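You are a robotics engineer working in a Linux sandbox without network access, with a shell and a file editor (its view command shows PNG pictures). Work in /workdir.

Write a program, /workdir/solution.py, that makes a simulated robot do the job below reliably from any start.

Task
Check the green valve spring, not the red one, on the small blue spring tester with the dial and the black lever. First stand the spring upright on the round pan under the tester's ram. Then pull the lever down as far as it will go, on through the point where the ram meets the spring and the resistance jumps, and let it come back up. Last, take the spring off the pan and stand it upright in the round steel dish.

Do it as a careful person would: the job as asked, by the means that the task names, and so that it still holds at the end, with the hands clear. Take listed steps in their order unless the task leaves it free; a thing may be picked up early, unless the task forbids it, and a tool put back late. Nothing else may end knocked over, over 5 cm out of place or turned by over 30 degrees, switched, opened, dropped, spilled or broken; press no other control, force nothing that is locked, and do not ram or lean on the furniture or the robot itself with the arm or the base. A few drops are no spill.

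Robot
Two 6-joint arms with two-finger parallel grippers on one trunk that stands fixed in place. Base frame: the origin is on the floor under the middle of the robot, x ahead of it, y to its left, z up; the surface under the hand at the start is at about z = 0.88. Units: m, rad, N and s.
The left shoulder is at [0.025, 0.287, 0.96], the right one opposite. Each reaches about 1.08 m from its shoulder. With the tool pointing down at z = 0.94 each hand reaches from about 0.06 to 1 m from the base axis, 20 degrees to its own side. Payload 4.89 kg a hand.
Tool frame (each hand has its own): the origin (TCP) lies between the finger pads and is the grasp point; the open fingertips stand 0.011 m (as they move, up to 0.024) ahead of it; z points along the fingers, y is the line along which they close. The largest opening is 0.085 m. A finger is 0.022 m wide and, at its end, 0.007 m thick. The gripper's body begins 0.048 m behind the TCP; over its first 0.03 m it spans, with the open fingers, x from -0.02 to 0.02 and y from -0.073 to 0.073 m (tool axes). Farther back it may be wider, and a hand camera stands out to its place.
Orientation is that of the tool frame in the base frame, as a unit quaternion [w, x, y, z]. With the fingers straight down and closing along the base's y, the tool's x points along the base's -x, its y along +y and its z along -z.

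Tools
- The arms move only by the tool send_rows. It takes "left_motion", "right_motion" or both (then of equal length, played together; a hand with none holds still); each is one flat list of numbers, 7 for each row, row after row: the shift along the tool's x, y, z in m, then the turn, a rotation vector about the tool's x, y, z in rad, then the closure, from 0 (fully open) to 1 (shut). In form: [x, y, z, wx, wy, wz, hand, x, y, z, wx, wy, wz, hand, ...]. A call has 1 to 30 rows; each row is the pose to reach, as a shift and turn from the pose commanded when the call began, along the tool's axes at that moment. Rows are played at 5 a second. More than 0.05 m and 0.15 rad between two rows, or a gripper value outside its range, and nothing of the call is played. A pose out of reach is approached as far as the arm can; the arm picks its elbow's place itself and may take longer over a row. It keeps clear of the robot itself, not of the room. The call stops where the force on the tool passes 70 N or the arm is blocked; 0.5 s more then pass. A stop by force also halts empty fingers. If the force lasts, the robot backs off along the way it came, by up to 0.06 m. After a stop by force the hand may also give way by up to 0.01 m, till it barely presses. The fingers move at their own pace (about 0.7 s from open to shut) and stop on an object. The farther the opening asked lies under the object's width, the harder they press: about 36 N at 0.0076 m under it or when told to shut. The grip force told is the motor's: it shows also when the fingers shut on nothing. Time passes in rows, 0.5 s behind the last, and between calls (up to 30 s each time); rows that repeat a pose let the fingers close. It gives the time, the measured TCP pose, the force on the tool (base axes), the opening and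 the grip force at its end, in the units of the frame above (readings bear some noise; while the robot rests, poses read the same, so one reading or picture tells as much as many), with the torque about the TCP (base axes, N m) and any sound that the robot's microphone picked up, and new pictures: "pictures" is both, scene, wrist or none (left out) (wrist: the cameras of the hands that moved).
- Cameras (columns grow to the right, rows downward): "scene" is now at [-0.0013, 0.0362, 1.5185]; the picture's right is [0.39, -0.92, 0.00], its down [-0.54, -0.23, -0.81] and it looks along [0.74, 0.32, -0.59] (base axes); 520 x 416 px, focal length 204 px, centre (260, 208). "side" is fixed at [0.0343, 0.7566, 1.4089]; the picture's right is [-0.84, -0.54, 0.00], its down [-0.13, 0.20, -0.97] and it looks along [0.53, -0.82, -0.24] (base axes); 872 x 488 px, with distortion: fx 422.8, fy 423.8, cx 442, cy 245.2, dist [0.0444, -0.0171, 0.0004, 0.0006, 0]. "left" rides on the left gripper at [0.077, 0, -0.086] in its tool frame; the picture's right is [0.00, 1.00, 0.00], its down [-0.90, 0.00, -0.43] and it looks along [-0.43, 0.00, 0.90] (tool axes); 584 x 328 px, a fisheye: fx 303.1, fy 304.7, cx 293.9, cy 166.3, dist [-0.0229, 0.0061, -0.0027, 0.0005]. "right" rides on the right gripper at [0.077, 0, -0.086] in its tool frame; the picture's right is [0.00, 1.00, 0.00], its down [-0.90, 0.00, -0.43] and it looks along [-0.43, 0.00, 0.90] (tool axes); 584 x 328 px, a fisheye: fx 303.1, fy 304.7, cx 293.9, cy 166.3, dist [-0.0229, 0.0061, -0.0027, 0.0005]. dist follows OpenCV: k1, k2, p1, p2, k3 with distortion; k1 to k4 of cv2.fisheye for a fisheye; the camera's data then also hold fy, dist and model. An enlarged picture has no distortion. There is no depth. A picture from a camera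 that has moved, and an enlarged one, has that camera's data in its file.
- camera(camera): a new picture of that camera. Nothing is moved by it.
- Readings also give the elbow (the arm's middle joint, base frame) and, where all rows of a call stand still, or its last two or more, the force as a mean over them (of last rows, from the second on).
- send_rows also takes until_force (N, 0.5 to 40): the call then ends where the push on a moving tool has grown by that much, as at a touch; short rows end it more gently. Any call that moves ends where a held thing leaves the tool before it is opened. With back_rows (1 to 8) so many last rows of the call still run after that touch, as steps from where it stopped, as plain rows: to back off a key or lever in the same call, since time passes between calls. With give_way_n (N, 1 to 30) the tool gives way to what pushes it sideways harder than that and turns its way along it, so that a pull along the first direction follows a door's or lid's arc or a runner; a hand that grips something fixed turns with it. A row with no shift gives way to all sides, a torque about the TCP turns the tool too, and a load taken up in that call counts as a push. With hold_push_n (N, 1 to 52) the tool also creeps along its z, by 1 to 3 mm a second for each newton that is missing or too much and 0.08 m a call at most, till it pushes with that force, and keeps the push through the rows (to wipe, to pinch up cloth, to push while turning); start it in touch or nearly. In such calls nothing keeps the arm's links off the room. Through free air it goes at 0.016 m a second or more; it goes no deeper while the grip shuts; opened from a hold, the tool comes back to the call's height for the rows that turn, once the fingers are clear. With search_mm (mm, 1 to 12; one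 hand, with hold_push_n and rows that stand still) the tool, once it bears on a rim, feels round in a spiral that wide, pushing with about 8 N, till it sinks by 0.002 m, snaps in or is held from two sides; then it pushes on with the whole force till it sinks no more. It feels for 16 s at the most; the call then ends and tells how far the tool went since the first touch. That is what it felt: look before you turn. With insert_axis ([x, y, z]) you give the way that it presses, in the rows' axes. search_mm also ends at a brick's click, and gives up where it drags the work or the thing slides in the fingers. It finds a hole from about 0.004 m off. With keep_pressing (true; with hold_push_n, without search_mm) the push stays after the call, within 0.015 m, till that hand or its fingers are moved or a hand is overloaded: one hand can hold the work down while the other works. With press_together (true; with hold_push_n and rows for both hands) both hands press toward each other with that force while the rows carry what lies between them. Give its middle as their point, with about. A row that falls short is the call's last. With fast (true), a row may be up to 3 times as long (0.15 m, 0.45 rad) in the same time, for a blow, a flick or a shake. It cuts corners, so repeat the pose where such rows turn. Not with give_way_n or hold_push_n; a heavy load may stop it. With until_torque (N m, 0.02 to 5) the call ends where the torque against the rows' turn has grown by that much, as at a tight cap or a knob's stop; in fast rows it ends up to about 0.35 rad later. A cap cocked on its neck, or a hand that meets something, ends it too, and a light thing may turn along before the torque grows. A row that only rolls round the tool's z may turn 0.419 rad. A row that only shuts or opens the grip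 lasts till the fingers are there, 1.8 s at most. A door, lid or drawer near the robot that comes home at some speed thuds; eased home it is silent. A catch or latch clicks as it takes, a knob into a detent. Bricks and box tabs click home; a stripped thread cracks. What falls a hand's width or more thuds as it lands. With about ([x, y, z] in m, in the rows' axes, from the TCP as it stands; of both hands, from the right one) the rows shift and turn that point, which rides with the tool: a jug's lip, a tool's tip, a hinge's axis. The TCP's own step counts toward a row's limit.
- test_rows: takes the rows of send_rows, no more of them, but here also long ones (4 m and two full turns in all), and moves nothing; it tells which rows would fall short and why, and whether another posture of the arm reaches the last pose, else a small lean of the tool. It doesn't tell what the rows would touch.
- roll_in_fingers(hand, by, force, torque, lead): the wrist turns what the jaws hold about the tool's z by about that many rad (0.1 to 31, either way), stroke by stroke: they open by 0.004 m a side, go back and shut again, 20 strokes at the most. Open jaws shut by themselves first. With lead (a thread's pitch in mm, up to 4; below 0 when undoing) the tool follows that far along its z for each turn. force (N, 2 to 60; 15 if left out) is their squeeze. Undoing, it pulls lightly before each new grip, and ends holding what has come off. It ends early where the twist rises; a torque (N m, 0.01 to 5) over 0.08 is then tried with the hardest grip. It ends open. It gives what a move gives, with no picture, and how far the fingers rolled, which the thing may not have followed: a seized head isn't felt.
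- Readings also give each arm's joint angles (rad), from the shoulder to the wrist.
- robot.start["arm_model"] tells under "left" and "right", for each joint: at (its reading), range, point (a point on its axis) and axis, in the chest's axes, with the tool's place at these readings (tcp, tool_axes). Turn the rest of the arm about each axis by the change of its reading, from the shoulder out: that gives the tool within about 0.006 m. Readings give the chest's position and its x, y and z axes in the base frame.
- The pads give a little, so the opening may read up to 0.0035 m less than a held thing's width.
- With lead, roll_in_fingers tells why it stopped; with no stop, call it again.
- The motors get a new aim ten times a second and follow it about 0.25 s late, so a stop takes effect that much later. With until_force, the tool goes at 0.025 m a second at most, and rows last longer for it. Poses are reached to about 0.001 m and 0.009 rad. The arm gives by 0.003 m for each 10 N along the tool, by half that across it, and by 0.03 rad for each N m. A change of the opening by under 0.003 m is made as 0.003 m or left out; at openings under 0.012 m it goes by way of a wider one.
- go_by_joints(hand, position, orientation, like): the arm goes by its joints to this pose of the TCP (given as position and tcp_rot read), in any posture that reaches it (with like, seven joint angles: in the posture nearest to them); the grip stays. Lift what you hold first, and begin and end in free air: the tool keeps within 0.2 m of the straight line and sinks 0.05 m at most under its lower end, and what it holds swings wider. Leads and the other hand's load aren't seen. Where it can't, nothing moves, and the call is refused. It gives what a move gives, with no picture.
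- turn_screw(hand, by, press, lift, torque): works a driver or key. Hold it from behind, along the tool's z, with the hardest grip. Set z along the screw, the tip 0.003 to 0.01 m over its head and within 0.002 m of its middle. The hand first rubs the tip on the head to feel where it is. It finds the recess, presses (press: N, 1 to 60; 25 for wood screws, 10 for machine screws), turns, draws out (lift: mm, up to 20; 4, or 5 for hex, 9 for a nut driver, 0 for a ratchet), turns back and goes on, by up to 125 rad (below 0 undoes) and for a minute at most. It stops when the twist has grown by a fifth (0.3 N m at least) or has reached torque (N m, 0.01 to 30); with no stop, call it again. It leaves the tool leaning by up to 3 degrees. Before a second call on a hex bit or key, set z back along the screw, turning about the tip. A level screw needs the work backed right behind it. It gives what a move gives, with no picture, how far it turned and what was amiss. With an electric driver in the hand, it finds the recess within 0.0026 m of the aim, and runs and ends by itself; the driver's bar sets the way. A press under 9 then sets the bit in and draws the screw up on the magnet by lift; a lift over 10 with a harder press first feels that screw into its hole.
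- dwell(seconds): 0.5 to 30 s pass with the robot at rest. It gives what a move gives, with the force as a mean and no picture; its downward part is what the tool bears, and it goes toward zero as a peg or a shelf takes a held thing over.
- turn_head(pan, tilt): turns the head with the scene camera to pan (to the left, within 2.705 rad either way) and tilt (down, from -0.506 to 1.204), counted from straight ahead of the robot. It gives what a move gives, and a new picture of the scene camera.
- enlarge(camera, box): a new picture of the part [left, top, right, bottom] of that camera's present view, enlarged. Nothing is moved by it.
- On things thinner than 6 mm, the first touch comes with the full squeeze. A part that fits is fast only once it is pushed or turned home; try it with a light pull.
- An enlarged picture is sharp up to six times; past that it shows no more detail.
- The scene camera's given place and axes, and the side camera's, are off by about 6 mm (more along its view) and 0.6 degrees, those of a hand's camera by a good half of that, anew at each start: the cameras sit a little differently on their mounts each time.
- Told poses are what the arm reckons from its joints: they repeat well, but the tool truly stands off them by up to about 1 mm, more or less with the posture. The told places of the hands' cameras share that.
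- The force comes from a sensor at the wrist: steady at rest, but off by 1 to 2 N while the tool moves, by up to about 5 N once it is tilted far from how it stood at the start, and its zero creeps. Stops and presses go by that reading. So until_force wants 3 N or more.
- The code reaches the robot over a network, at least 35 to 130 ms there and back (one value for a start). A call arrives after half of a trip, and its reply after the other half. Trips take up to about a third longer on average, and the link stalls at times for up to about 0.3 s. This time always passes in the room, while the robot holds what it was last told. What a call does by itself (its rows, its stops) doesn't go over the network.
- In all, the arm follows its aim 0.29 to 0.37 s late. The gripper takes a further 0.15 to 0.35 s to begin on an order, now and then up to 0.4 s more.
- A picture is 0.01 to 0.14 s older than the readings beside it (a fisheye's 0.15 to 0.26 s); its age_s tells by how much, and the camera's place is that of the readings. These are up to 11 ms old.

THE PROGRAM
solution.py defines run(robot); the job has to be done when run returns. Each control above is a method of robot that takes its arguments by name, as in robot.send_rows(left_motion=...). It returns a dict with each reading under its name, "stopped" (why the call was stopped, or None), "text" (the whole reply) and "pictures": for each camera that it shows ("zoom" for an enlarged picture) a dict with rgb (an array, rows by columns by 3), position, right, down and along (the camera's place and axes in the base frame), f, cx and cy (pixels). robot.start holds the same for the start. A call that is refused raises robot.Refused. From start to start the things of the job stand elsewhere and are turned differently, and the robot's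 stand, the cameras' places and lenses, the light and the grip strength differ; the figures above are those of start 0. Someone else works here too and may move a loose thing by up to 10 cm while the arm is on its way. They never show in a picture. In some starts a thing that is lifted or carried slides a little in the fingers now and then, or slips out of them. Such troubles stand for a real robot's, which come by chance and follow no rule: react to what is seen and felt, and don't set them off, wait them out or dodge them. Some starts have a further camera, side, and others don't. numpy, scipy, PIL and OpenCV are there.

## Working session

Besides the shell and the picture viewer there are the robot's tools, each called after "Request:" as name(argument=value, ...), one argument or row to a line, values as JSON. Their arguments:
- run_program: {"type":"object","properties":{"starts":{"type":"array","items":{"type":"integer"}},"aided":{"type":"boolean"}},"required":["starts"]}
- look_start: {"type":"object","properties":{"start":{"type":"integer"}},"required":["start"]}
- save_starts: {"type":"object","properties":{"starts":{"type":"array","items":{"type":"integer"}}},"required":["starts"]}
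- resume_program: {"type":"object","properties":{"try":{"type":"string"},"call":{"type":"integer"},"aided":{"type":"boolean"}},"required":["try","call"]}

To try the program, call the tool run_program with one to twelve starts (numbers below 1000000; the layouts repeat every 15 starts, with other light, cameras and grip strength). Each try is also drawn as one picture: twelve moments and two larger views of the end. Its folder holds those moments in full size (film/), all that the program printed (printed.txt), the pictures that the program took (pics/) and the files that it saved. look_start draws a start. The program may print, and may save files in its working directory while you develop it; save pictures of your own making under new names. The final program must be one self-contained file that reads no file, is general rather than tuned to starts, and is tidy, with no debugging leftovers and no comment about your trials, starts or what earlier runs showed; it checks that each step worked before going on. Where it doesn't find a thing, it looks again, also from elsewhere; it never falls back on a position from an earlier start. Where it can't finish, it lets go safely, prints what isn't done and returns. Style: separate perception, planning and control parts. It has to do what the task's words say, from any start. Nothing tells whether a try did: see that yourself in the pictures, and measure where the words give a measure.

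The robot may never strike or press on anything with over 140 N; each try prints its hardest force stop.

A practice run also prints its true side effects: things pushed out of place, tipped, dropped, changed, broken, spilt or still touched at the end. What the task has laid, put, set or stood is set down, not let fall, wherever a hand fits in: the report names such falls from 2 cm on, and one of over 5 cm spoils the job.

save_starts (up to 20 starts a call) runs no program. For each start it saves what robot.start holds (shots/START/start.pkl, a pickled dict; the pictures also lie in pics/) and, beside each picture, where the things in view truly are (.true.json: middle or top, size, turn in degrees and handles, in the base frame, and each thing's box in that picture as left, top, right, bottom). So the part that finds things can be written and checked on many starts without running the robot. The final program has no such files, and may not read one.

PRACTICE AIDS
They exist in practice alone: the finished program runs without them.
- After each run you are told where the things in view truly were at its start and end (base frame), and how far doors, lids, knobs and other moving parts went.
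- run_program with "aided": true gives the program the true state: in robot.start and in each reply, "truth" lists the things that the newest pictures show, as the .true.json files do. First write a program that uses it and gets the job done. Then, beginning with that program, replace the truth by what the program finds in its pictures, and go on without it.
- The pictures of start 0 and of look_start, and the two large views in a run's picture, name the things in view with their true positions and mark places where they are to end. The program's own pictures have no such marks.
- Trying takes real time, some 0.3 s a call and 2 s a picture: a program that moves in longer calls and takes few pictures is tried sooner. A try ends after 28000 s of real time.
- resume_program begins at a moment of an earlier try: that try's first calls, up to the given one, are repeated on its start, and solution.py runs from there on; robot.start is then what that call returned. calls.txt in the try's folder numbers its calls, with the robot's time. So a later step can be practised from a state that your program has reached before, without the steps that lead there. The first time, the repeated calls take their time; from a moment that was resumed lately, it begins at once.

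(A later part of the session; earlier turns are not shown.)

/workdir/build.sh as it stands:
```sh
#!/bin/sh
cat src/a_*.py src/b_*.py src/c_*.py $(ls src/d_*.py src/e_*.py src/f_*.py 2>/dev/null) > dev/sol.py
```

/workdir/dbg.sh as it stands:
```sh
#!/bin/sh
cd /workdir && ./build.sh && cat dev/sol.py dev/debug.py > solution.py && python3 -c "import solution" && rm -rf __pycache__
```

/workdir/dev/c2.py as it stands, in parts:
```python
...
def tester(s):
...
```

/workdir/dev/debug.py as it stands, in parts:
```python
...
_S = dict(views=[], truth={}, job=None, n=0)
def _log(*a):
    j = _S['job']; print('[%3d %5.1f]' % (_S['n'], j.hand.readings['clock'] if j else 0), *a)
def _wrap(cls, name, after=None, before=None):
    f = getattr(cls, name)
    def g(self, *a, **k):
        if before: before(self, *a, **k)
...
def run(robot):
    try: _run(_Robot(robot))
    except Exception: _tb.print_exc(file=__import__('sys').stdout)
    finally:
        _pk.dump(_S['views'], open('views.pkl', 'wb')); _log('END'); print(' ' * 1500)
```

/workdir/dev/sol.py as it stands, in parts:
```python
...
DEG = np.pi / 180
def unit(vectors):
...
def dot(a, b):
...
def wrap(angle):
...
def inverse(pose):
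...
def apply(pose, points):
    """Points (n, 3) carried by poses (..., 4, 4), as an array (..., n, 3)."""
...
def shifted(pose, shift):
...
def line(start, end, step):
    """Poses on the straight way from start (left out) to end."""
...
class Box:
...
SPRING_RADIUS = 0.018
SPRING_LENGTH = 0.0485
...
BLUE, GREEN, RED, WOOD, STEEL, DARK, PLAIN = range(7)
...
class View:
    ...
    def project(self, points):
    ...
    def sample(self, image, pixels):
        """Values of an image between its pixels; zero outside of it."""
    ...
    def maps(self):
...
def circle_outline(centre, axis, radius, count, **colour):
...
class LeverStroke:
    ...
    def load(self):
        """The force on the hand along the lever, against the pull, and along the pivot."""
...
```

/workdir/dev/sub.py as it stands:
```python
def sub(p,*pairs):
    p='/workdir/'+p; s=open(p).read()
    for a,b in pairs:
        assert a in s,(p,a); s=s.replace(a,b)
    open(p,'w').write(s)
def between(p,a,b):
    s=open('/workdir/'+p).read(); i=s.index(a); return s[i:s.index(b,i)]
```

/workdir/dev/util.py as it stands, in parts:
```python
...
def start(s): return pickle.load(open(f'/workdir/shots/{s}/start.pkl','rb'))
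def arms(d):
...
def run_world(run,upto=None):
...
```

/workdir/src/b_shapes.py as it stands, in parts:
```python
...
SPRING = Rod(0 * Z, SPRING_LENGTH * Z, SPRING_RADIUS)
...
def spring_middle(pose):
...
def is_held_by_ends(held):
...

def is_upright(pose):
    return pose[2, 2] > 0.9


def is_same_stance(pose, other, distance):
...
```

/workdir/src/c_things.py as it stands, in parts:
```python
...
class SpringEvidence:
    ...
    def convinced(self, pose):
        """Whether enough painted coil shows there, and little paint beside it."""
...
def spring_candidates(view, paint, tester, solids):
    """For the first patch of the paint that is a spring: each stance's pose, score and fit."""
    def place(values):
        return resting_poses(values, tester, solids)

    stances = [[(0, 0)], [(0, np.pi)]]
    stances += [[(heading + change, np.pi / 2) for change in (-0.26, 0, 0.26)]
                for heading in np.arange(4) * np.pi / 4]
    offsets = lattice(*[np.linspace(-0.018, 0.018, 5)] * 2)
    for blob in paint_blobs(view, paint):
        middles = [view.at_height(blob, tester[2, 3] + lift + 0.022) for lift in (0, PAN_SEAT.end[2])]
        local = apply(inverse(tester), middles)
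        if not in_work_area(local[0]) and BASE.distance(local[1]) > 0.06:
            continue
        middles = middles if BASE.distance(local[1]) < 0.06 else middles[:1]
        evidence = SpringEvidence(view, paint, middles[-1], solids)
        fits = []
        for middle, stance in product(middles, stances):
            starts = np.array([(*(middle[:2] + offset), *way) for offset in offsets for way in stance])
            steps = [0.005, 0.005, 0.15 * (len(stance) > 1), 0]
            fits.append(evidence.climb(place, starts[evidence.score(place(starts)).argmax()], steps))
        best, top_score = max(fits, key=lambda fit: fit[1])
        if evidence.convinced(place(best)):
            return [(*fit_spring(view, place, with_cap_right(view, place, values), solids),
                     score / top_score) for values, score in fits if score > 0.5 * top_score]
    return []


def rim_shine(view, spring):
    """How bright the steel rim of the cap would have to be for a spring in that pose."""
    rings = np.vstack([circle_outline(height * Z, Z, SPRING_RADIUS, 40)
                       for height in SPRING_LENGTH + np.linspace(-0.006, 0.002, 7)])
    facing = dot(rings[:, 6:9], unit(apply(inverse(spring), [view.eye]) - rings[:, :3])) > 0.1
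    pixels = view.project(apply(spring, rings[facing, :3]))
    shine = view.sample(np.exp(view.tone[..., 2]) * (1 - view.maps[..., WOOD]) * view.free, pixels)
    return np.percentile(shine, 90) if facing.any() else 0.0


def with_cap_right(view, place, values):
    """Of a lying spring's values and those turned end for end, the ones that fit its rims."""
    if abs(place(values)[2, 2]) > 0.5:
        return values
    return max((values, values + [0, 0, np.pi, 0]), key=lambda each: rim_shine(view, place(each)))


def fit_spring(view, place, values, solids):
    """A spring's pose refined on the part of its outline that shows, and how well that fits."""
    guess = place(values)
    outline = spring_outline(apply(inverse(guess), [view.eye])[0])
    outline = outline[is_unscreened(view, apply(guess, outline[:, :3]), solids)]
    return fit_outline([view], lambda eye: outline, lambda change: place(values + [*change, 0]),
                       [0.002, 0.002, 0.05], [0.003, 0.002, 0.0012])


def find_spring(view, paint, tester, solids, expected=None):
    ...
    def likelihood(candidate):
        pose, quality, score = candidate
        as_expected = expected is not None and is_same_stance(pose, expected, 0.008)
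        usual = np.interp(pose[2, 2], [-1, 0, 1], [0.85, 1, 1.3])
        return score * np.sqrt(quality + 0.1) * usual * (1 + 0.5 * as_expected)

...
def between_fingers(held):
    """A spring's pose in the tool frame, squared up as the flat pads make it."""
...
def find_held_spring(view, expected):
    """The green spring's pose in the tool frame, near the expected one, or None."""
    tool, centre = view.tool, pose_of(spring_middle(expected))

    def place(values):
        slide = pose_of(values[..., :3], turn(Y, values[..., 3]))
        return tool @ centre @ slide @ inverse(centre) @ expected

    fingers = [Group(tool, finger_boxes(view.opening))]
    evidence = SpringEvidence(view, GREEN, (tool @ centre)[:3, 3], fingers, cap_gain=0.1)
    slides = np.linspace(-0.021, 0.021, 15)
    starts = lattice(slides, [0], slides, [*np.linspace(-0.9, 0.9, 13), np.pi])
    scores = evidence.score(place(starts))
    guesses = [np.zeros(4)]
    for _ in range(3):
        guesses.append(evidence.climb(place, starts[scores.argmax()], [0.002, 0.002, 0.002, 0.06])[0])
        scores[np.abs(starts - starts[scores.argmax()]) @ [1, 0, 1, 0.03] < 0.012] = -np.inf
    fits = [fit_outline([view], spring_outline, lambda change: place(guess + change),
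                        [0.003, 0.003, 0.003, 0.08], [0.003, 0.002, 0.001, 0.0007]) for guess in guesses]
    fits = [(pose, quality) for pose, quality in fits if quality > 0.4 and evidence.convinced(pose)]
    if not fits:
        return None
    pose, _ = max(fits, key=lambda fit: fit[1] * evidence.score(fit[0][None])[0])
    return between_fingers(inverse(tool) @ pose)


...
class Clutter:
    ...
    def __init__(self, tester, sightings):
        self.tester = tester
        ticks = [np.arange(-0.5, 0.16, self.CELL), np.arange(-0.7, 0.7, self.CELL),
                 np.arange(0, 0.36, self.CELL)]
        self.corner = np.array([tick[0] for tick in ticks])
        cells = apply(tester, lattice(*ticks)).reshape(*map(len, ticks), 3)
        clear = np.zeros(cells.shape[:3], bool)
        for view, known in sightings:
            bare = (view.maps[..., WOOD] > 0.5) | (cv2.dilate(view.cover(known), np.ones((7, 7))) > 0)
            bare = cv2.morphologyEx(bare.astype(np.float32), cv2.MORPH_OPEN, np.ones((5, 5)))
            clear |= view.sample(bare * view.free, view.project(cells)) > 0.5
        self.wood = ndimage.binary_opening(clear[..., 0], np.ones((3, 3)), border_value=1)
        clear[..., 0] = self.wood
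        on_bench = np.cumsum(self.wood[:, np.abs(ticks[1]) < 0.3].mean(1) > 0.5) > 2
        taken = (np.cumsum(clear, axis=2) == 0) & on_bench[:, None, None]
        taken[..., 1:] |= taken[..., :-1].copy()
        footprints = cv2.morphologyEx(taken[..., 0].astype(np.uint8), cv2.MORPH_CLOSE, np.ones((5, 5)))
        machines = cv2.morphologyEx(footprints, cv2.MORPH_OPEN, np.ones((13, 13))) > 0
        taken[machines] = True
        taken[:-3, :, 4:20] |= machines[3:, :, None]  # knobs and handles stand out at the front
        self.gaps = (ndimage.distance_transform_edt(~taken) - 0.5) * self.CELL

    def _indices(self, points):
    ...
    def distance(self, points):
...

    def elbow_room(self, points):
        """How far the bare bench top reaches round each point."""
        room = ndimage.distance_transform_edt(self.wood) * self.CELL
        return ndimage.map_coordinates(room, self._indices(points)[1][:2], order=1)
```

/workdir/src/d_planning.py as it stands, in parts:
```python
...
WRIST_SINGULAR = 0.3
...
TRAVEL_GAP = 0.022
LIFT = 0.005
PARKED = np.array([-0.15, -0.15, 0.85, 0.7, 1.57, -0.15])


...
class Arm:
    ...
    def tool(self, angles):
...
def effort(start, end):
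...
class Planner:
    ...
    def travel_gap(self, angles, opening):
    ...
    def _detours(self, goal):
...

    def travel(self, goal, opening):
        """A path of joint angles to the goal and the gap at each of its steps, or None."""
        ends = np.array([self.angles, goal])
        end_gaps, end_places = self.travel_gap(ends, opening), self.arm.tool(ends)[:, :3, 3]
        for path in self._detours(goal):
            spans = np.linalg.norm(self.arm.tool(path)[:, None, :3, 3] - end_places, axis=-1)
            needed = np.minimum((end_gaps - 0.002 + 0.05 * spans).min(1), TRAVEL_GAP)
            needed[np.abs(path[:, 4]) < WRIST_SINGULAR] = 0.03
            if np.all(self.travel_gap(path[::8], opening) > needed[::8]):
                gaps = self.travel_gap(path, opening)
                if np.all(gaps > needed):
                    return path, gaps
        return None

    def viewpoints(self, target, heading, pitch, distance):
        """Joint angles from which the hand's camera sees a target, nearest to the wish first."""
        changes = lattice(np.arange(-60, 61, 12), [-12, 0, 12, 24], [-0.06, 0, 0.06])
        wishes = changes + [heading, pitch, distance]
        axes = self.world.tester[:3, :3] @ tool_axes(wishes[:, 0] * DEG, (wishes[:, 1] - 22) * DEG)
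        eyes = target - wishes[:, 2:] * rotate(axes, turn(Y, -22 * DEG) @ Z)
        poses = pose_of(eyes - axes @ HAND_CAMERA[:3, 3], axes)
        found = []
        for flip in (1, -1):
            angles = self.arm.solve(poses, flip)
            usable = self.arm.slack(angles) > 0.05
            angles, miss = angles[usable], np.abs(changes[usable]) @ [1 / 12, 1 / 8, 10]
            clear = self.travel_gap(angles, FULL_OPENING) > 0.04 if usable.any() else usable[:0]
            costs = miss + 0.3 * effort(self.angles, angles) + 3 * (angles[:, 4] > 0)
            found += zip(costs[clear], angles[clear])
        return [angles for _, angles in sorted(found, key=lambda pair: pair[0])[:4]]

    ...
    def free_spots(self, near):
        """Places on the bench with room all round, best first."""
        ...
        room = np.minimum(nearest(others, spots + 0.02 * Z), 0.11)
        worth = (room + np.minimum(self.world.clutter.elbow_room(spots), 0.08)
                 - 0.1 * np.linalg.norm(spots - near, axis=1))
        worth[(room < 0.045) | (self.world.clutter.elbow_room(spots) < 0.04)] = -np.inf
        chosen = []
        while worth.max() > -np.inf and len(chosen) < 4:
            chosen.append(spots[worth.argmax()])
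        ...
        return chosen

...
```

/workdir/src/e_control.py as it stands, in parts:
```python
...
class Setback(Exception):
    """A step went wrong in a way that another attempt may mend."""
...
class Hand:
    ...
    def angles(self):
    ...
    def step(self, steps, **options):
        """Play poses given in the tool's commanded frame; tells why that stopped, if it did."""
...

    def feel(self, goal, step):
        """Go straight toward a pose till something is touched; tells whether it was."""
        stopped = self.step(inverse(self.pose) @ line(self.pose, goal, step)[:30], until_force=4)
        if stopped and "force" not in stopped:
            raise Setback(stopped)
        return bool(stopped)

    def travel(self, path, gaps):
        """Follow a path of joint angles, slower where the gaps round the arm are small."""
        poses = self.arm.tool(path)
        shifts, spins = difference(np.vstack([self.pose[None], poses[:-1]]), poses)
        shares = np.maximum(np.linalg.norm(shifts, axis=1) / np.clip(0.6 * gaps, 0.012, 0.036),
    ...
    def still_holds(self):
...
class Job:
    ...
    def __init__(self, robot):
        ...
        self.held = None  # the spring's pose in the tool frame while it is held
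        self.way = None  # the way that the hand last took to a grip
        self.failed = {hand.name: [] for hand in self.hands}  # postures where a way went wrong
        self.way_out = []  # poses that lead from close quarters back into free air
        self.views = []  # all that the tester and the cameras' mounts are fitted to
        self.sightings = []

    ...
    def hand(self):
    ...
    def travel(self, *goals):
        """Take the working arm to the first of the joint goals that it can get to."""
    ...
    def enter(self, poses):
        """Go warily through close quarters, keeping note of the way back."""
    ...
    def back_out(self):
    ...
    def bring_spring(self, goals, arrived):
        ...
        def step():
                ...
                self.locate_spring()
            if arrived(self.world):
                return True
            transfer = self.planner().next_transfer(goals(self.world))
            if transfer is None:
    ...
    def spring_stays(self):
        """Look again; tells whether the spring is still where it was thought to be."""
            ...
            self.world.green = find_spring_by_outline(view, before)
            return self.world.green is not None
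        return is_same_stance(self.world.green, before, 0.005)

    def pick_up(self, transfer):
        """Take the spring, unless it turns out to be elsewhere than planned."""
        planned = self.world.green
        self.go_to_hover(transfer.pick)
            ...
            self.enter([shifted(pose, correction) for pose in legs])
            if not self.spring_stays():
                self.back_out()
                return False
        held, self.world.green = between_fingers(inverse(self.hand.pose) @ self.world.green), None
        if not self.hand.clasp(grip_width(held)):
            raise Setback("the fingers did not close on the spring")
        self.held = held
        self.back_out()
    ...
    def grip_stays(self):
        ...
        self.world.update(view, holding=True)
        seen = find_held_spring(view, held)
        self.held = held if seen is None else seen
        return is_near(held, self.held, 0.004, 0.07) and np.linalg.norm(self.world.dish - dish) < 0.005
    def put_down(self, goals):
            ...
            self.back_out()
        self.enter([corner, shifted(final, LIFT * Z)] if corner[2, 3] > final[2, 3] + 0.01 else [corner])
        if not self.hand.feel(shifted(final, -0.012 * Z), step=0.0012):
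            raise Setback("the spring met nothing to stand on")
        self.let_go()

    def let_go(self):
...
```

View /workdir/v/a.png

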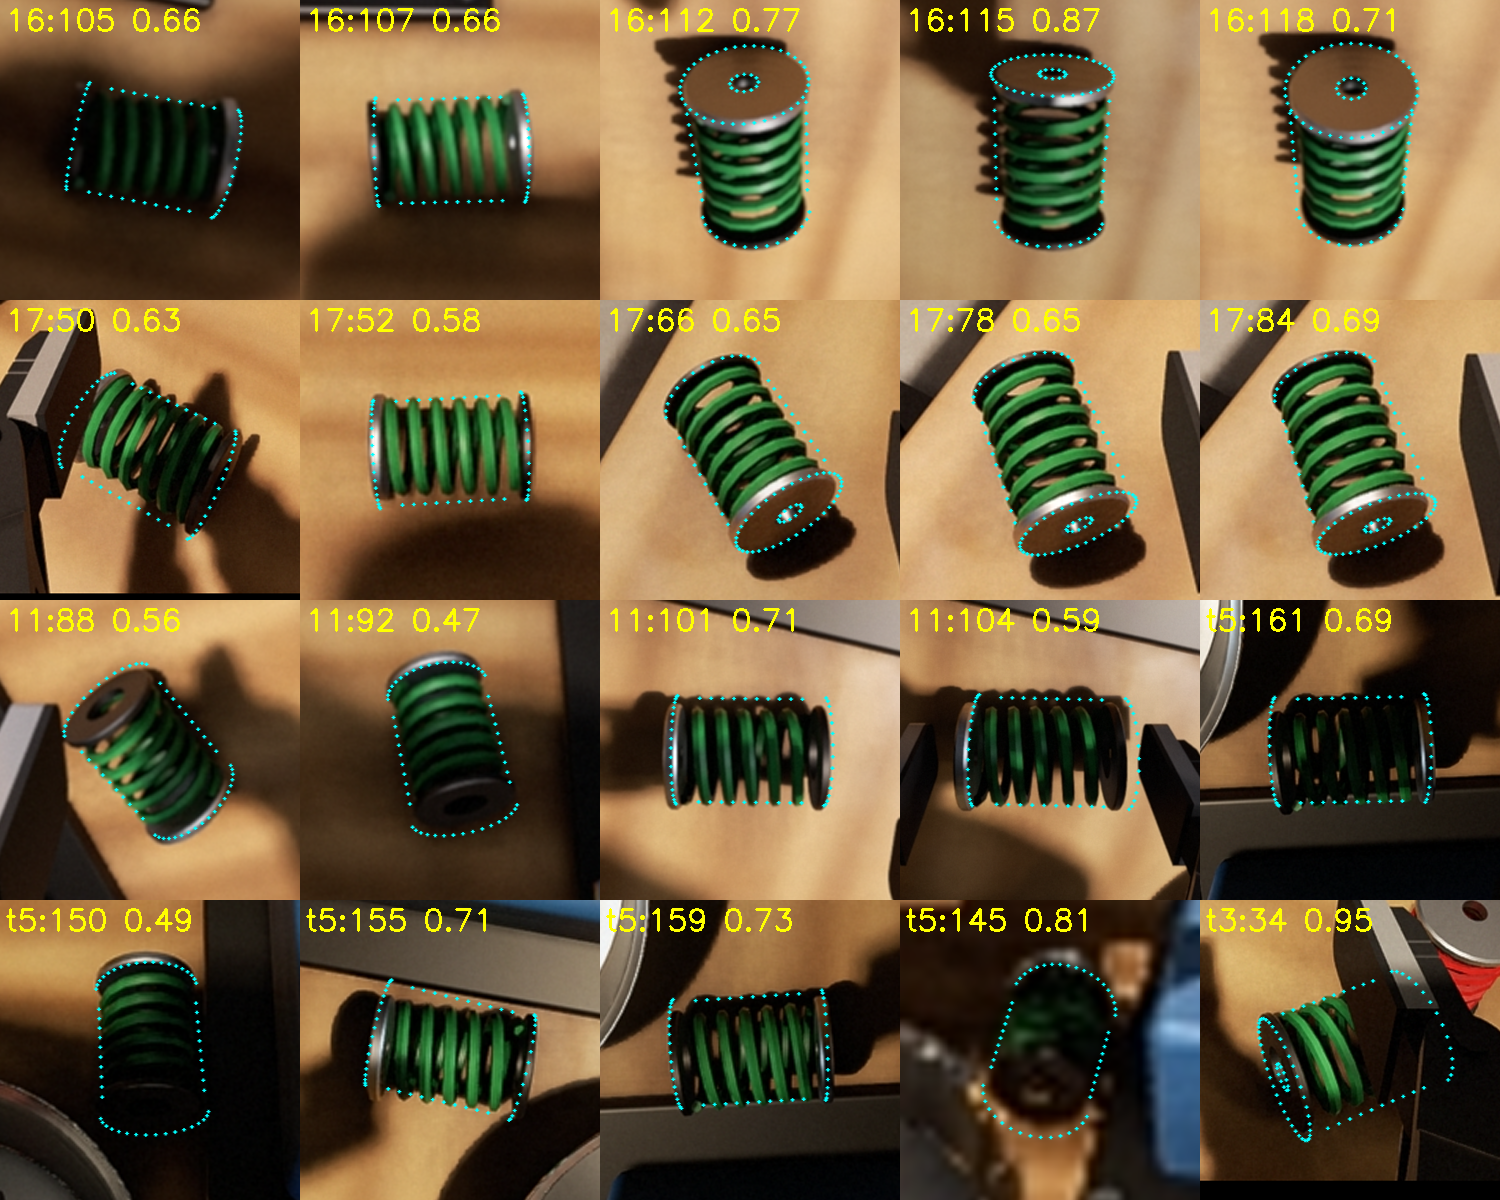

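```bash
cd /workdir && python3 - <<'E'
import sys; sys.path.insert(0,'dev')
from sub import *
sub('src/c_things.py',
('''            return [(*fit_spring(view, place, with_cap_right(view, place, values), solids),
                     score / top_score) for values, score in fits if score > 0.5 * top_score]
''','''            return [(*fit_spring(view, place, each, solids), share * score / top_score)
                    for values, score in fits if score > 0.6 * top_score
                    for each, share in either_end(view, place, values)]
'''),
(between('src/c_things.py','def rim_shine(','def fit_spring('),
'''def rim_shine(view, spring):
    """How bright the picture is where the steel rim of the cap would be."""
    rings = np.vstack([circle_outline(height * Z, Z, SPRING_RADIUS, 40)
                       for height in SPRING_LENGTH + np.linspace(-0.006, 0.002, 7)])
    facing = dot(rings[:, 6:9], unit(apply(inverse(spring), [view.eye]) - rings[:, :3]))
    pixels = view.project(apply(spring, rings[facing >= np.percentile(facing, 72), :3]))
    shine = view.sample(view.rgb[..., 2] * (1 - view.maps[..., WOOD]) * view.free, pixels)
    return np.percentile(shine, 92) + 10


def either_end(view, place, values):
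    """A lying spring's values both ways round, each with how well its rims agree."""
    if abs(place(values)[2, 2]) > 0.5:
        return [(values, 1.0)]
    both = values, values + [0, 0, np.pi, 0]
    shines = np.array([rim_shine(view, place(each)) for each in both])
    return [(each, share) for each, share in zip(both, shines / shines.max()) if share > 0.6]


'''))
E
./build.sh && cd dev && python3 s9.py 016_start16:105,107,112,115,118 016_start17:50,52,66,78,84 016_start11:88,92,101,104 014_start5:161,150,155,159,145 011_start3:34
cat > s7.py <<'E'
from util import *
D=pickle.load(open('cands.pkl','rb'))
HEAD={'014_start5':[(0,0)],'016_start16':[(0,-86)],'016_start17':[(0,93),(61,-41)],'016_start11':[(0,12)]}
def right(o,c):
    p=c[0]
    if o['lying']!=(abs(p[2,2])<.5) or p[2,2]<-.5: return False
    h=[h for k,h in HEAD.get(o['run'],[]) if o['n']>=k]
    return not(o['lying'] and h) or abs(wrap(np.arctan2(p[1,2],p[0,2])-h[-1]*DEG))<.3
for p,up,dn in product((.25,.5),(1.15,1.3,1.45),(.85,.7)):
    bad=[o for o in D if o['c'] and not right(o,max(o['c'],key=lambda c:c[2]*(c[1]+.1)**p*np.interp(c[0][2,2],[-1,0,1],[dn,1,up])))]
    print(p,up,dn,'wrong upright',sum(not o['lying'] for o in bad),'wrong lying',sum(o['lying'] for o in bad))
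L=lambda c:c[2]*(c[1]+.1)**.5*np.interp(c[0][2,2],[-1,0,1],[.85,1,1.3])
for o in D:
    if not o['c']: continue
    good=[L(c) for c in o['c'] if right(o,c)]; bad=[L(c) for c in o['c'] if not right(o,c)]
    r=max(good,default=0)/max(bad,default=.01)
    b=max([c for c in o['c'] if right(o,c)] or o['c'],key=L); err=min([(apply(b[0],[.017*Z])[0]-t)*1e3 for t in o['truth']],key=np.linalg.norm,default=np.zeros(3))
    w=max([c for c in o['c'] if not right(o,c)] or o['c'],key=L)
    if r<1.1 or np.linalg.norm(err[:2])>7: print(o['run'],o['n'],o['cam'],'W'*o['wide'],'L'*o['lying'],'%.2f'%r,err.round(1),[(round(c[0][2,2]),round(c[1],2),round(float(c[2]),2)) for c in (b,w)])
E
time OMP_NUM_THREADS=1 python3 s6.py && python3 s7.py | cut -c1-150
```

```text
016_start16 105 [ 0.6018 -0.1241  0.9003] head -89 0 q 0.66
016_start16 107 [ 0.6035 -0.1231  0.9003] head -88 0 q 0.66
016_start16 112 [ 0.6079 -0.1256  0.9003] head -83 0 q 0.77
016_start16 115 [ 0.6084 -0.1243  0.9003] head -85 0 q 0.87
016_start16 118 [ 0.6085 -0.126   0.9003] head -85 0 q 0.71
016_start17 50 [ 0.5503 -0.1637  0.9013] head 93 0 q 0.63
016_start17 52 [ 0.5498 -0.1621  0.9013] head 94 0 q 0.58
016_start17 66 [ 0.4838 -0.1197  0.9013] head -41 0 q 0.65
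016_start17 78 [ 0.4845 -0.1192  0.9013] head -40 0 q 0.65
016_start17 84 [ 0.4853 -0.119   0.9013] head -41 0 q 0.69
016_start11 88 [0.7311 0.0858 0.8994] head 14 0 q 0.56
016_start11 92 [0.7279 0.0836 0.8994] head 11 0 q 0.47
016_start11 101 [0.735  0.0807 0.8994] head 12 0 q 0.71
016_start11 104 [0.7327 0.0801 0.8994] head 11 0 q 0.59
014_start5 161 [0.7023 0.2139 0.9004] head 178 0 q 0.69
014_start5 150 [0.6961 0.2091 0.9004] head 4 0 q 0.49
014_start5 155 [0.7045 0.209  0.9004] head -4 0 q 0.71
014_start5 159 [0.7022 0.2136 0.9004] head -1 0 q 0.70
014_start5 145 [0.6901 0.209  0.9004] head 1 0 q 0.81
011_start3 34 [ 0.7052 -0.2833  0.9002] head 130 0 q 0.95
520 1.335395103234511
0.25 1.15 0.85 wrong upright 2 wrong lying 1
0.25 1.15 0.7 wrong upright 1 wrong lying 1
0.25 1.3 0.85 wrong upright 1 wrong lying 2
0.25 1.3 0.7 wrong upright 1 wrong lying 2
0.25 1.45 0.85 wrong upright 1 wrong lying 2
0.25 1.45 0.7 wrong upright 1 wrong lying 2
0.5 1.15 0.85 wrong upright 3 wrong lying 1
0.5 1.15 0.7 wrong upright 2 wrong lying 1
0.5 1.3 0.85 wrong upright 2 wrong lying 2
0.5 1.3 0.7 wrong upright 1 wrong lying 2
0.5 1.45 0.85 wrong upright 1 wrong lying 2
0.5 1.45 0.7 wrong upright 1 wrong lying 2
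011_start3 34 right  L 102.32 [  5.8 -11.9   3.2] [(0, 0.95, 1.0), (0, 0.95, 1.0)]
011_start5 114 scene   0.00 [-3.5 -0.5  3.2] [(0, 0.84, 0.98), (0, 0.84, 0.98)]
014_start3 94 right   0.97 [-27.2   1.    1.5] [(1, 0.5, 0.86), (-1, 1.0, 1.0)]
014_start3 126 right   1.09 [-0.2 -0.1  1.5] [(1, 0.58, 0.91), (-1, 1.0, 1.0)]
014_start5 145 scene  L 1.03 [-12.1  -2.1   3.4] [(0, 0.81, 0.99), (0, 0.82, 0.96)]
014_start5 159 left  L 1.04 [-0.1  2.7  3.4] [(0, 0.7, 1.0), (0, 0.64, 1.0)]
014_start5 161 left  L 0.89 [-1.   3.6  3.4] [(0, 0.65, 0.92), (0, 0.69, 1.0)]
016_start11 88 left  L 1.31 [-6.   5.1  1.4] [(0, 0.56, 1.0), (0, 0.36, 0.91)]
016_start11 92 left  L 1.37 [-9.2  3.2  1.4] [(0, 0.47, 1.0), (0, 0.34, 0.84)]
016_start17 50 right  L 1.04 [-4.3 -2.9  3.3] [(0, 0.63, 1.0), (0, 0.8, 0.86)]
016_start17 61 right  L 0.97 [-2.7 -9.1  3.3] [(0, 0.72, 0.99), (1, 0.61, 0.84)]
real	5m54.900s
user	11m33.531s
sys	0m2.896s
```

```bash
cd /workdir && grep -n "def either_end" src/c_things.py && sed -n '/def way_to(self/,/def transfer/p' src/d_planning.py; cat dev/p3.py
```

```text
176:def either_end(view, place, values):
    def way_to(self, stances, opening, start, held=None):
        """The best way to any of the stances, to take the spring or to set it down."""
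        finals, flips, gaps = (np.repeat(values, len(APPROACHES), axis=0) for values in stances)
        lift, back, level_back, rise = np.tile(APPROACHES, (len(stances[0]), 1)).T[..., None]
        corners = lift * Z
        hovers = corners + rise * Z - finals[:, :3, 2] * (back + level_back * (X + Y))
        shifts = np.concatenate([np.linspace(hovers, corners, 8, axis=1),
                                 corners[:, None] * [[0.7], [0.4], [0]]], 1)
        poses = shifted(finals[:, None], shifts)
        angles = self.arm.solve(poses, flips[:, None])
        slack = self.arm.follows(angles)
        bonus = (0.01 * np.minimum(slack, 0.3) - 0.001 * effort(start, angles[:, 0])
                 - 0.004 * (angles[:, 0, 4] * start[4] < 0) - 0.001 * (lift[:, 0] > 0.06)
                 - 0.01 * sum(np.abs(angles[:, -1] - failed).max(-1) < 0.2 for failed in self.failed))

        def worth(rows):
            return np.minimum(gaps[rows], 0.012) + 0.1 * np.minimum(gaps[rows], 0.03) + bonus[rows]

        def best(rows, count):
            rows = rows[gaps[rows] > LEAST_GAP]
            return rows[np.argsort(-worth(rows))[:count]]

        rows = best(np.flatnonzero((slack > 0) & (np.linalg.norm(hovers, axis=1) > 0.075)), 300)
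        gaps[rows] = np.minimum(gaps[rows], self.arm_gap(angles[rows][:, ::5]).min(-1) - 0.008)
        if held is not None:
            rows = best(rows, 150)
            gaps[rows] = np.minimum(gaps[rows], 2 * self.load_gap(poses[rows, :8], held).min(-1))
        rows = best(rows, 32)
        hand_gaps = self.hand_gap(poses[rows], opening, self.fixed + self.lever)
        gaps[rows] = np.minimum(gaps[rows], hand_gaps.min(-1)) * (hand_gaps[:, 0] > 0.015)
        return next((Way(poses[row, [0, 7, -1]], angles[row, 0], opening, worth(row))
                     for row in best(rows, 1)), None)

    def way_to_unload(self, goals):
        """The way to set the held spring down at a goal or, failing that, on the bench."""
        spots = self.free_spots(self.arm.tool(self.angles)[:3, 3])
        choices = [goals, *(pose_of(spot)[None] for spot in spots), *map(lying_at, spots)]
        ways = (self.way_to(self.stances(places, inverse(self.held), play),
                            grip_width(self.held) + play, self.angles, self.held)
                for places, play in product(choices, PLAYS))
        return next(filter(None, ways), None)

    def transfer(self, spring, goals, grips, plays=PLAYS):
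from util import *
from multiprocessing import Pool
W={}
def case(a):
    run,s,k=a; rng=np.random.default_rng(k+1000*s); w0,A=W[run]; w=replace(w0)
    name=min(A,key=lambda n:np.linalg.norm(A[n].points[0]-w.tester[:3,3])); names=[name]+[n for n in A if n!=name]
    while True:
        todish=rng.random()<.5; a=w0.dish if todish else w0.green[:3,3]
        p=a+(w.tester@[-.08,0,0,1]-[*a,1])[:3]*rng.random()+[*rng.normal(0,.06,2),0]
        st=rng.choice([0,1,1,1,2]); g=resting_poses(np.array([*p[:2],rng.uniform(0,6.28),st*np.pi/2]),w.tester,w.supports())
        pts=apply(g,np.vstack([SPRING.skin(.005)]))
        if nearest(w.obstacles(),pts).min()>-.0015 and apply(inverse(w.tester),[p])[0][0]>-.36: break
    w.green=g; goals=dish_goals(w) if todish else pan_goals(w); log=[]; t=time.time(); q=np.array([.3,.1,1.8,.2,-1.8,0])
    for i in range(4):
        for n in names:
            o=A[[m for m in A if m!=n][0]]; pl=Planner(w,A[n],q,Balls(o.balls(PARKED),o.ball_radii)); tr=pl.next_transfer(goals)
            if tr: break
        if not tr: log.append('NONE'); break
        held=between_fingers(inverse(tr.pick.poses[-1])@w.green); log.append(n[0]+('E' if is_held_by_ends(held) else '')+'%d'%(tr.pick.opening*1e3))
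        if not pl.travel(tr.pick.angles,tr.pick.opening): log.append('NOPATH'); break
        w.green=None; pl=Planner(w,A[n],tr.pick.angles,pl.robot[0],held); way=pl.way_to_unload(tr.goals)
        if not way: log.append('NOUNLOAD'); break
        r=pl.travel(way.angles,grip_width(held))
        if not r: log.append('NOPATH2'); break
        log[-1]+='x'*int(way.angles[4]*tr.pick.angles[4]<0)
        w.green=way.poses[-1]@held; q=way.angles
        if (is_in_dish(w) if todish else is_on_pan(w)): log.append('ok'); break
    return s,k,st,apply(inverse(w.tester),[spring_middle(g)])[0].round(3),int(np.arctan2(g[1,2],g[0,2])/DEG),todish,log,round(time.time()-t),g
if __name__=='__main__':
    for s in range(8): W[f'011_start{s}']=(run_world(f'011_start{s}',18)[0],arms(start(s)))
    with Pool(os.cpu_count()) as P: R=P.map(case,[(f'011_start{s}',s,k) for s in range(8) for k in range(int(sys.argv[1]))],1)
    for r in R:
        if r[6][-1]!='ok' or len(sys.argv)>2: print(*r[:-1])
    from collections import Counter
    print(Counter(len(r[6])-1 if r[6][-1]=='ok' else r[6][-1] for r in R),np.percentile([r[7] for r in R],[50,90,100]))
    pickle.dump(R,open('/tmp/p3.pkl','wb'))
```

```bash
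cd /workdir && python3 - <<'E'
import sys; sys.path.insert(0,'dev')
from sub import *
sub('src/c_things.py',
('is_same_stance(pose, expected, 0.008)','is_same_stance(pose, expected, 0.012)'),
('[0.85, 1, 1.3]','[0.7, 1, 1.25]'),
('''    fits = [(pose, quality) for pose, quality in fits if quality > 0.4 and evidence.convinced(pose)]
''','''    fits = [(pose, quality) for pose, quality in fits
            if quality > 0.4 and evidence.convinced(pose) and is_between_pads(inverse(tool) @ pose)]
'''),
('''        taken = (np.cumsum(clear, axis=2) == 0) & on_bench[:, None, None]
''','''        self.front = ticks[0][on_bench.argmax()] - 2.5 * self.CELL
        taken = (np.cumsum(clear, axis=2) == 0) & on_bench[:, None, None]
'''),
('''    def elbow_room(self, points):
''','''    def inland(self, points):
        """How far each point is behind the bench's front edge."""
        return self._indices(points)[0][..., 0] - self.front

    def elbow_room(self, points):
'''))
sub('src/b_shapes.py',
('''def is_upright(pose):
''','''def is_between_pads(held):
    axis = apply(held, np.linspace(SPRING.start, SPRING.end, 20))
    return Box((-0.011, -0.02, -0.018), (0.011, 0.02, 0.022)).distance(axis).min() < 0.006


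def is_upright(pose):
'''))
sub('src/d_planning.py',
('''LIFT = 0.005
''','''LIFT = 0.005
EDGE_MARGIN = 0.1  # the spring is carried this far behind the bench's edge where it can be
'''),
(between('src/d_planning.py','    def travel(self, goal, opening):','    def viewpoints('),
'''    def travel(self, goal, opening):
        """A path of joint angles to the goal and the gap at each of its steps, or None."""
        ends = np.array([self.angles, goal])
        end_gaps, end_places = self.travel_gap(ends, opening), self.arm.tool(ends)[:, :3, 3]
        margin = min(EDGE_MARGIN, self.world.clutter.inland(end_places).min())
        for inland in (-np.inf,) if self.held is None else (margin - 0.015, margin - 0.06, -np.inf):
            for path in self._detours(goal):
                places = self.arm.tool(path)[:, :3, 3]
                if self.world.clutter.inland(places).min() < inland:
                    continue
                spans = np.linalg.norm(places[:, None] - end_places, axis=-1)
                needed = np.minimum((end_gaps - 0.002 + 0.05 * spans).min(1), TRAVEL_GAP)
                needed[np.abs(path[:, 4]) < WRIST_SINGULAR] = 0.03
                if np.all(self.travel_gap(path[::8], opening) > needed[::8]):
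                    gaps = self.travel_gap(path, opening)
                    if np.all(gaps > needed):
                        return path, gaps
        return None

'''),
('''        bonus = (0.01 * np.minimum(slack, 0.3) - 0.001 * effort(start, angles[:, 0])
                 - 0.004 * (angles[:, 0, 4] * start[4] < 0) - 0.001 * (lift[:, 0] > 0.06)
''','''        from_above = (lift[:, 0] > LIFT) * (0 if held is None else 0.004) - 0.001 * (lift[:, 0] > 0.06)
        bonus = (0.01 * np.minimum(slack, 0.3) - 0.001 * effort(start, angles[:, 0])
                 - 0.004 * (angles[:, 0, 4] * start[4] < 0) + from_above
                 + 0.08 * np.minimum(self.world.clutter.inland(poses[:, 0, :3, 3]) - EDGE_MARGIN, 0)
'''),
('''        worth = (room + np.minimum(self.world.clutter.elbow_room(spots), 0.08)
                 - 0.1 * np.linalg.norm(spots - near, axis=1))
        worth[(room < 0.045) | (self.world.clutter.elbow_room(spots) < 0.04)] = -np.inf
''','''        bare, inland = self.world.clutter.elbow_room(spots), self.world.clutter.inland(spots)
        worth = (room + np.minimum(bare, 0.08) + 0.5 * np.minimum(inland, 0.13)
                 - 0.1 * np.linalg.norm(spots - near, axis=1))
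        worth[(room < 0.045) | (bare < 0.04) | (inland < 0.06)] = -np.inf
'''))
sub('src/e_control.py',
('''    def feel(self, goal, step):
        """Go straight toward a pose till something is touched; tells whether it was."""
        stopped = self.step(inverse(self.pose) @ line(self.pose, goal, step)[:30], until_force=4)
        if stopped and "force" not in stopped:
            raise Setback(stopped)
        return bool(stopped)
''','''    def feel(self, goal, step):
        """Go straight toward a pose till something is touched; tells whether it was."""
        poses = line(self.pose, goal, step)
        for first in range(0, len(poses), 30):
            stopped = self.step(inverse(self.pose) @ poses[first:first + 30], until_force=4)
            if stopped and "force" not in stopped:
                raise Setback(stopped)
            if stopped:
                return True
        return False
'''),
('''        self.way = None  # the way that the hand last took to a grip
''','''        self.way = None  # the way that the hand last took to a grip
        self.set_down = True  # false from when the spring is taken till it is properly set down
        self.doubts = 0  # how many approaches in a row ended because the spring seemed elsewhere
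'''),
('''            if arrived(self.world):
                return True
''','''            if self.set_down and arrived(self.world):
                return True
'''),
('''            return self.world.green is not None
        return is_same_stance(self.world.green, before, 0.005)
''','''            return self.world.green is not None
        shift = np.linalg.norm(spring_middle(self.world.green) - spring_middle(before))
        if self.doubts > 2 and shift < 0.018:
            self.world.green = before
        return is_same_stance(self.world.green, before, 0.005 + 0.002 * self.doubts)
'''),
('''            if not self.spring_stays():
                self.back_out()
                return False
        held, self.world.green = between_fingers(inverse(self.hand.pose) @ self.world.green), None
''','''            if not self.spring_stays():
                self.doubts += 1
                self.back_out()
                return False
        held, self.world.green = between_fingers(inverse(self.hand.pose) @ self.world.green), None
        self.doubts, self.set_down = 0, False
'''),
('''        seen = find_held_spring(view, held)
''','''        seen = None if is_held_by_ends(held) else find_held_spring(view, held)
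'''),
('''        self.enter([corner, shifted(final, LIFT * Z)] if corner[2, 3] > final[2, 3] + 0.01 else [corner])
        if not self.hand.feel(shifted(final, -0.012 * Z), step=0.0012):
            raise Setback("the spring met nothing to stand on")
        self.let_go()
''','''        self.enter([corner, shifted(final, 0.02 * Z)] if corner[2, 3] > final[2, 3] + 0.02 else [corner])
        self.way_out.append(self.hand.pose)
        if not self.hand.feel(shifted(final, -0.035 * Z), step=0.0012):
            raise Setback("the spring met nothing to stand on")
        self.set_down = self.hand.still_holds()
        self.let_go()
'''))
s=open('dev/debug.py').read()
s=s.replace("""    j = _S['job']; print('[%3d %5.1f]' % (_S['n'], j.hand.readings['clock'] if j else 0), *a)""",
"""    j = _S['job']
    with open('log.txt', 'a') as f: _print('[%3d %5.1f]' % (_S['n'], j.hand.readings['clock'] if j else 0), *a, file=f)
_print = print
def print(*a, **k): _log(*a); _print(*a, **k)""").replace("; print(' ' * 1500)","")
open('dev/debug.py','w').write(s)
E
./build.sh && cd dev && cat > worlds.py <<'E'
from util import *
from multiprocessing import Pool
RUNS={**{s:f'011_start{s}' for s in range(8)},8:'015_start8',13:'015_start13',**{s:f'016_start{s}' for s in (9,10,11,12,14)}}
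def one(s): return s,(run_world(RUNS[s])[0],arms(start(s)))
W=dict(Pool(2).map(one,range(15),1)); pickle.dump(W,open('worlds.pkl','wb'))
for s,(w,A) in W.items():
    L=lambda p:apply(inverse(w.tester),[p])[0][:2].round(3)
    print(s,'front %.3f'%w.clutter.front,'green',L(w.green[:3,3]),'dish',L(w.dish),'red',[L(r[:3,3]) for r in w.reds],'tester',w.tester[:2,3].round(2))
E
OMP_NUM_THREADS=1 python3 worlds.py
```

```text
0 front -0.365 green [-0.125 -0.149] dish [-0.157  0.085] red [array([-0.202, -0.21 ])] tester [0.71 0.1 ]
1 front -0.365 green [-0.132 -0.093] dish [-0.166  0.174] red [array([0.011, 0.449]), array([-0.168, -0.177])] tester [ 0.75 -0.05]
2 front -0.365 green [-0.182 -0.08 ] dish [-0.165  0.064] red [array([-0.077, -0.209])] tester [ 0.76 -0.05]
3 front -0.365 green [-0.017 -0.121] dish [-0.209  0.131] red [array([-0.005, -0.208])] tester [ 0.75 -0.1 ]
4 front -0.365 green [-0.221 -0.111] dish [-0.166  0.013] red [array([-0.014, -0.208])] tester [ 0.75 -0.1 ]
5 front -0.365 green [-0.203 -0.195] dish [-0.1    0.181] red [array([-0.021, -0.208])] tester [0.7 0.1]
6 front -0.365 green [-0.087 -0.177] dish [-0.215  0.136] red [array([-0.233, -0.21 ])] tester [ 0.57 -0.57]
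7 front -0.365 green [-0.118 -0.074] dish [-0.19   0.126] red [array([-0.165, -0.146])] tester [ 0.75 -0.1 ]
8 front -0.365 green [-0.318  0.121] dish [-0.107  0.21 ] red [array([-0.167, -0.111])] tester [ 0.76 -0.05]
9 front -0.365 green [-0.21  -0.185] dish [-0.235  0.223] red [array([-0.06 , -0.209]), array([0.003, 0.456])] tester [ 0.76 -0.15]
10 front -0.365 green [-0.193  0.008] dish [-0.124  0.201] red [array([-0.165, -0.122])] tester [ 0.75 -0.05]
11 front -0.365 green [-0.127  0.107] dish [-0.174  0.229] red [array([-0.166, -0.123])] tester [ 0.76 -0.05]
12 front -0.365 green [-0.089 -0.27 ] dish [-0.203  0.14 ] red [array([-0.021, -0.568]), array([-0.168, -0.32 ])] tester [ 0.76 -0.05]
13 front -0.375 green [-0.224 -0.207] dish [-0.198  0.225] red [array([-0.167, -0.337]), array([0.013, 0.497])] tester [ 0.76 -0.05]
14 front -0.365 green [-0.061 -0.13 ] dish [-0.235  0.2  ] red [array([-0.009, -0.208])] tester [ 0.76 -0.05]
```

```bash
cd /workdir && ./dbg.sh && cd dev && python3 - <<'E'
s=open('p3.py').read()
s=s.replace("""    for s in range(8): W[f'011_start{s}']=(run_world(f'011_start{s}',18)[0],arms(start(s)))
    with Pool(os.cpu_count()) as P: R=P.map(case,[(f'011_start{s}',s,k) for s in range(8) for k in range(int(sys.argv[1]))],1)""",
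"""    with Pool(os.cpu_count()) as P: R=P.map(case,[(s,s,k) for s in range(15) for k in range(int(sys.argv[1]))],1)""").replace("W={}","W=pickle.load(open('/workdir/dev/worlds.pkl','rb'))").replace(">-.36: break",">-.345: break")
open('p3.py','w').write(s)
E
OMP_NUM_THREADS=1 nohup python3 p3.py 12 > /tmp/p3.txt 2>&1 &
```

```text
(no output)
```

Request:
run_program(
  starts=[11,16,17],
)

```text
start 11: the program ran to its end; ended at 238 s after 116 calls; force stops 0; side effects: none; picture: runs/017_start11/film.png
truly, at the start (base frame, m): valve spring middle [0.629, 0.057, 0.897], turned 155.0 degrees; spring tester pan top [0.755, -0.05, 0.965], turned -90.0 degrees; spring tester lever middle [0.696, -0.096, 1.235], turned to -0.0 degrees (shut 0.0, open 75.0); parts dish top [0.579, 0.176, 0.894], turned -4.0 degrees
truly, at the end (base frame, m): valve spring middle [0.585, 0.188, 0.911], turned -173.0 degrees; spring tester pan top [0.755, -0.05, 0.965], turned -90.0 degrees; spring tester lever middle [0.696, -0.096, 1.235], turned to -0.0 degrees (shut 0.0, open 75.0); parts dish top [0.579, 0.176, 0.894], turned -4.0 degrees
truly, parts that move: spring tester lever turns from 0 (shut) to 75 (open) degrees: -0 at the start, -0 to 74.9 on the way, -0 at the end; second spring retainer slides from 0 (shut) to 16 (open) mm: -0 at the start, -0 to -0 on the way, -0 at the end; spring tester ram slides from 0 (shut) to 40 (open) mm: 0 at the start, 0 to 39.9 on the way, 0 at the end; first spring retainer slides from 0 (shut) to 16 (open) mm: -0 at the start, -0 to 16 on the way, -0 at the end; bearing heater lid turns from 0 (shut) to 100 (open) degrees: -0 at the start, -0 to -0 on the way, -0 at the end; bearing heater switch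 turns from 0 (shut) to 90 (open) degrees: 0 at the start, 0 to 0 on the way, 0 at the end; spark test button slides from 0 (shut) to 4 (open) mm: -0 at the start, -0 to -0 on the way, -0 at the end; spark plug tester switch turns from 0 (shut) to 90 (open) degrees: 0 at the start, 0 to 0 on the way, 0 at the end
Done: the spring was tested and stands in the dish.

start 16: the program ran to its end; ended at 302 s after 159 calls; force stops 0; side effects: none; picture: runs/017_start16/film.png
truly, at the start (base frame, m): valve spring middle [0.624, -0.144, 0.897], turned -59.0 degrees; spring tester pan top [0.755, -0.05, 0.965], turned -90.0 degrees; spring tester lever middle [0.696, -0.096, 1.235], turned to -0.0 degrees (shut 0.0, open 75.0); parts dish top [0.587, 0.121, 0.894], turned 27.0 degrees
truly, at the end (base frame, m): valve spring middle [0.601, 0.122, 0.911], turned -34.0 degrees; spring tester pan top [0.755, -0.05, 0.965], turned -90.0 degrees; spring tester lever middle [0.696, -0.096, 1.235], turned to -0.0 degrees (shut 0.0, open 75.0); parts dish top [0.587, 0.121, 0.894], turned 27.0 degrees
truly, parts that move: spring tester lever turns from 0 (shut) to 75 (open) degrees: -0 at the start, -0 to 75 on the way, -0 at the end; spring tester ram slides from 0 (shut) to 40 (open) mm: 0 at the start, 0 to 40 on the way, 0 at the end; first spring retainer slides from 0 (shut) to 16 (open) mm: -0 at the start, -0 to 16 on the way, -0 at the end; second spring retainer slides from 0 (shut) to 16 (open) mm: -0 at the start, -0 to -0 on the way, -0 at the end; bearing heater lid turns from 0 (shut) to 100 (open) degrees: -0 at the start, -0 to -0 on the way, -0 at the end; bearing heater switch turns from 0 (shut) to 90 (open) degrees: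 0 at the start, 0 to 0 on the way, 0 at the end; spark test button slides from 0 (shut) to 4 (open) mm: -0 at the start, -0 to -0 on the way, -0 at the end; spark plug tester switch turns from 0 (shut) to 90 (open) degrees: 0 at the start, 0 to 0 on the way, 0 at the end
Setback: stopped in row 1 (right hand): the held thing left the tool; the commanded pose is now the measured one
Setback: stopped in row 5 (right hand): the held thing left the tool; the commanded pose is now the measured one
Setback: stopped in row 4 (right hand): the held thing left the tool; the commanded pose is now the measured one
Done: the spring was tested and stands in the dish.

start 17: the program ran to its end; ended at 954 s after 414 calls; force stops 0; side effects: none; picture: runs/017_start17/film.png
truly, at the start (base frame, m): valve spring middle [0.574, -0.129, 0.897], turned -161.0 degrees; spring tester pan top [0.755, -0.05, 0.965], turned -90.0 degrees; spring tester lever middle [0.696, -0.096, 1.235], turned to -0.0 degrees (shut 0.0, open 75.0); parts dish top [0.59, 0.014, 0.894], turned 110.0 degrees
truly, at the end (base frame, m): valve spring middle [0.604, 0.014, 0.911], turned -55.0 degrees; spring tester pan top [0.755, -0.05, 0.965], turned -90.0 degrees; spring tester lever middle [0.696, -0.096, 1.235], turned to -0.0 degrees (shut 0.0, open 75.0); parts dish top [0.59, 0.014, 0.894], turned 110.0 degrees
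truly, parts that move: spring tester lever turns from 0 (shut) to 75 (open) degrees: -0 at the start, -0 to 75 on the way, -0 at the end; first spring retainer slides from 0 (shut) to 16 (open) mm: -0 at the start, -0 to 16 on the way, -0 at the end; spring tester ram slides from 0 (shut) to 40 (open) mm: 0 at the start, 0 to 40 on the way, 0 at the end; second spring retainer slides from 0 (shut) to 16 (open) mm: -0 at the start, -0 to -0 on the way, -0 at the end; bearing heater lid turns from 0 (shut) to 100 (open) degrees: -0 at the start, -0 to -0 on the way, -0 at the end; bearing heater switch turns from 0 (shut) to 90 (open) degrees: 0 at the start, 0 to 0 on the way, 0 at the end; spark test button slides from 0 (shut) to 4 (open) mm: -0 at the start, -0 to -0 on the way, -0 at the end; spark plug tester hood turns from 0 (shut) to 100 (open) degrees: -0 at the start, -0 to -0 on the way, -0 at the end
Setback: stopped in row 7 (right hand): the held thing left the tool; the commanded pose is now the measured one
Setback: stopped in row 3 (right hand): the held thing left the tool; the commanded pose is now the measured one
Setback: stopped in row 5 (right hand): the held thing left the tool; the commanded pose is now the measured one
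Setback: stopped in row 4 (right hand): the held thing left the tool; the commanded pose is now the measured one
Done: the spring was tested and stands in the dish.
```

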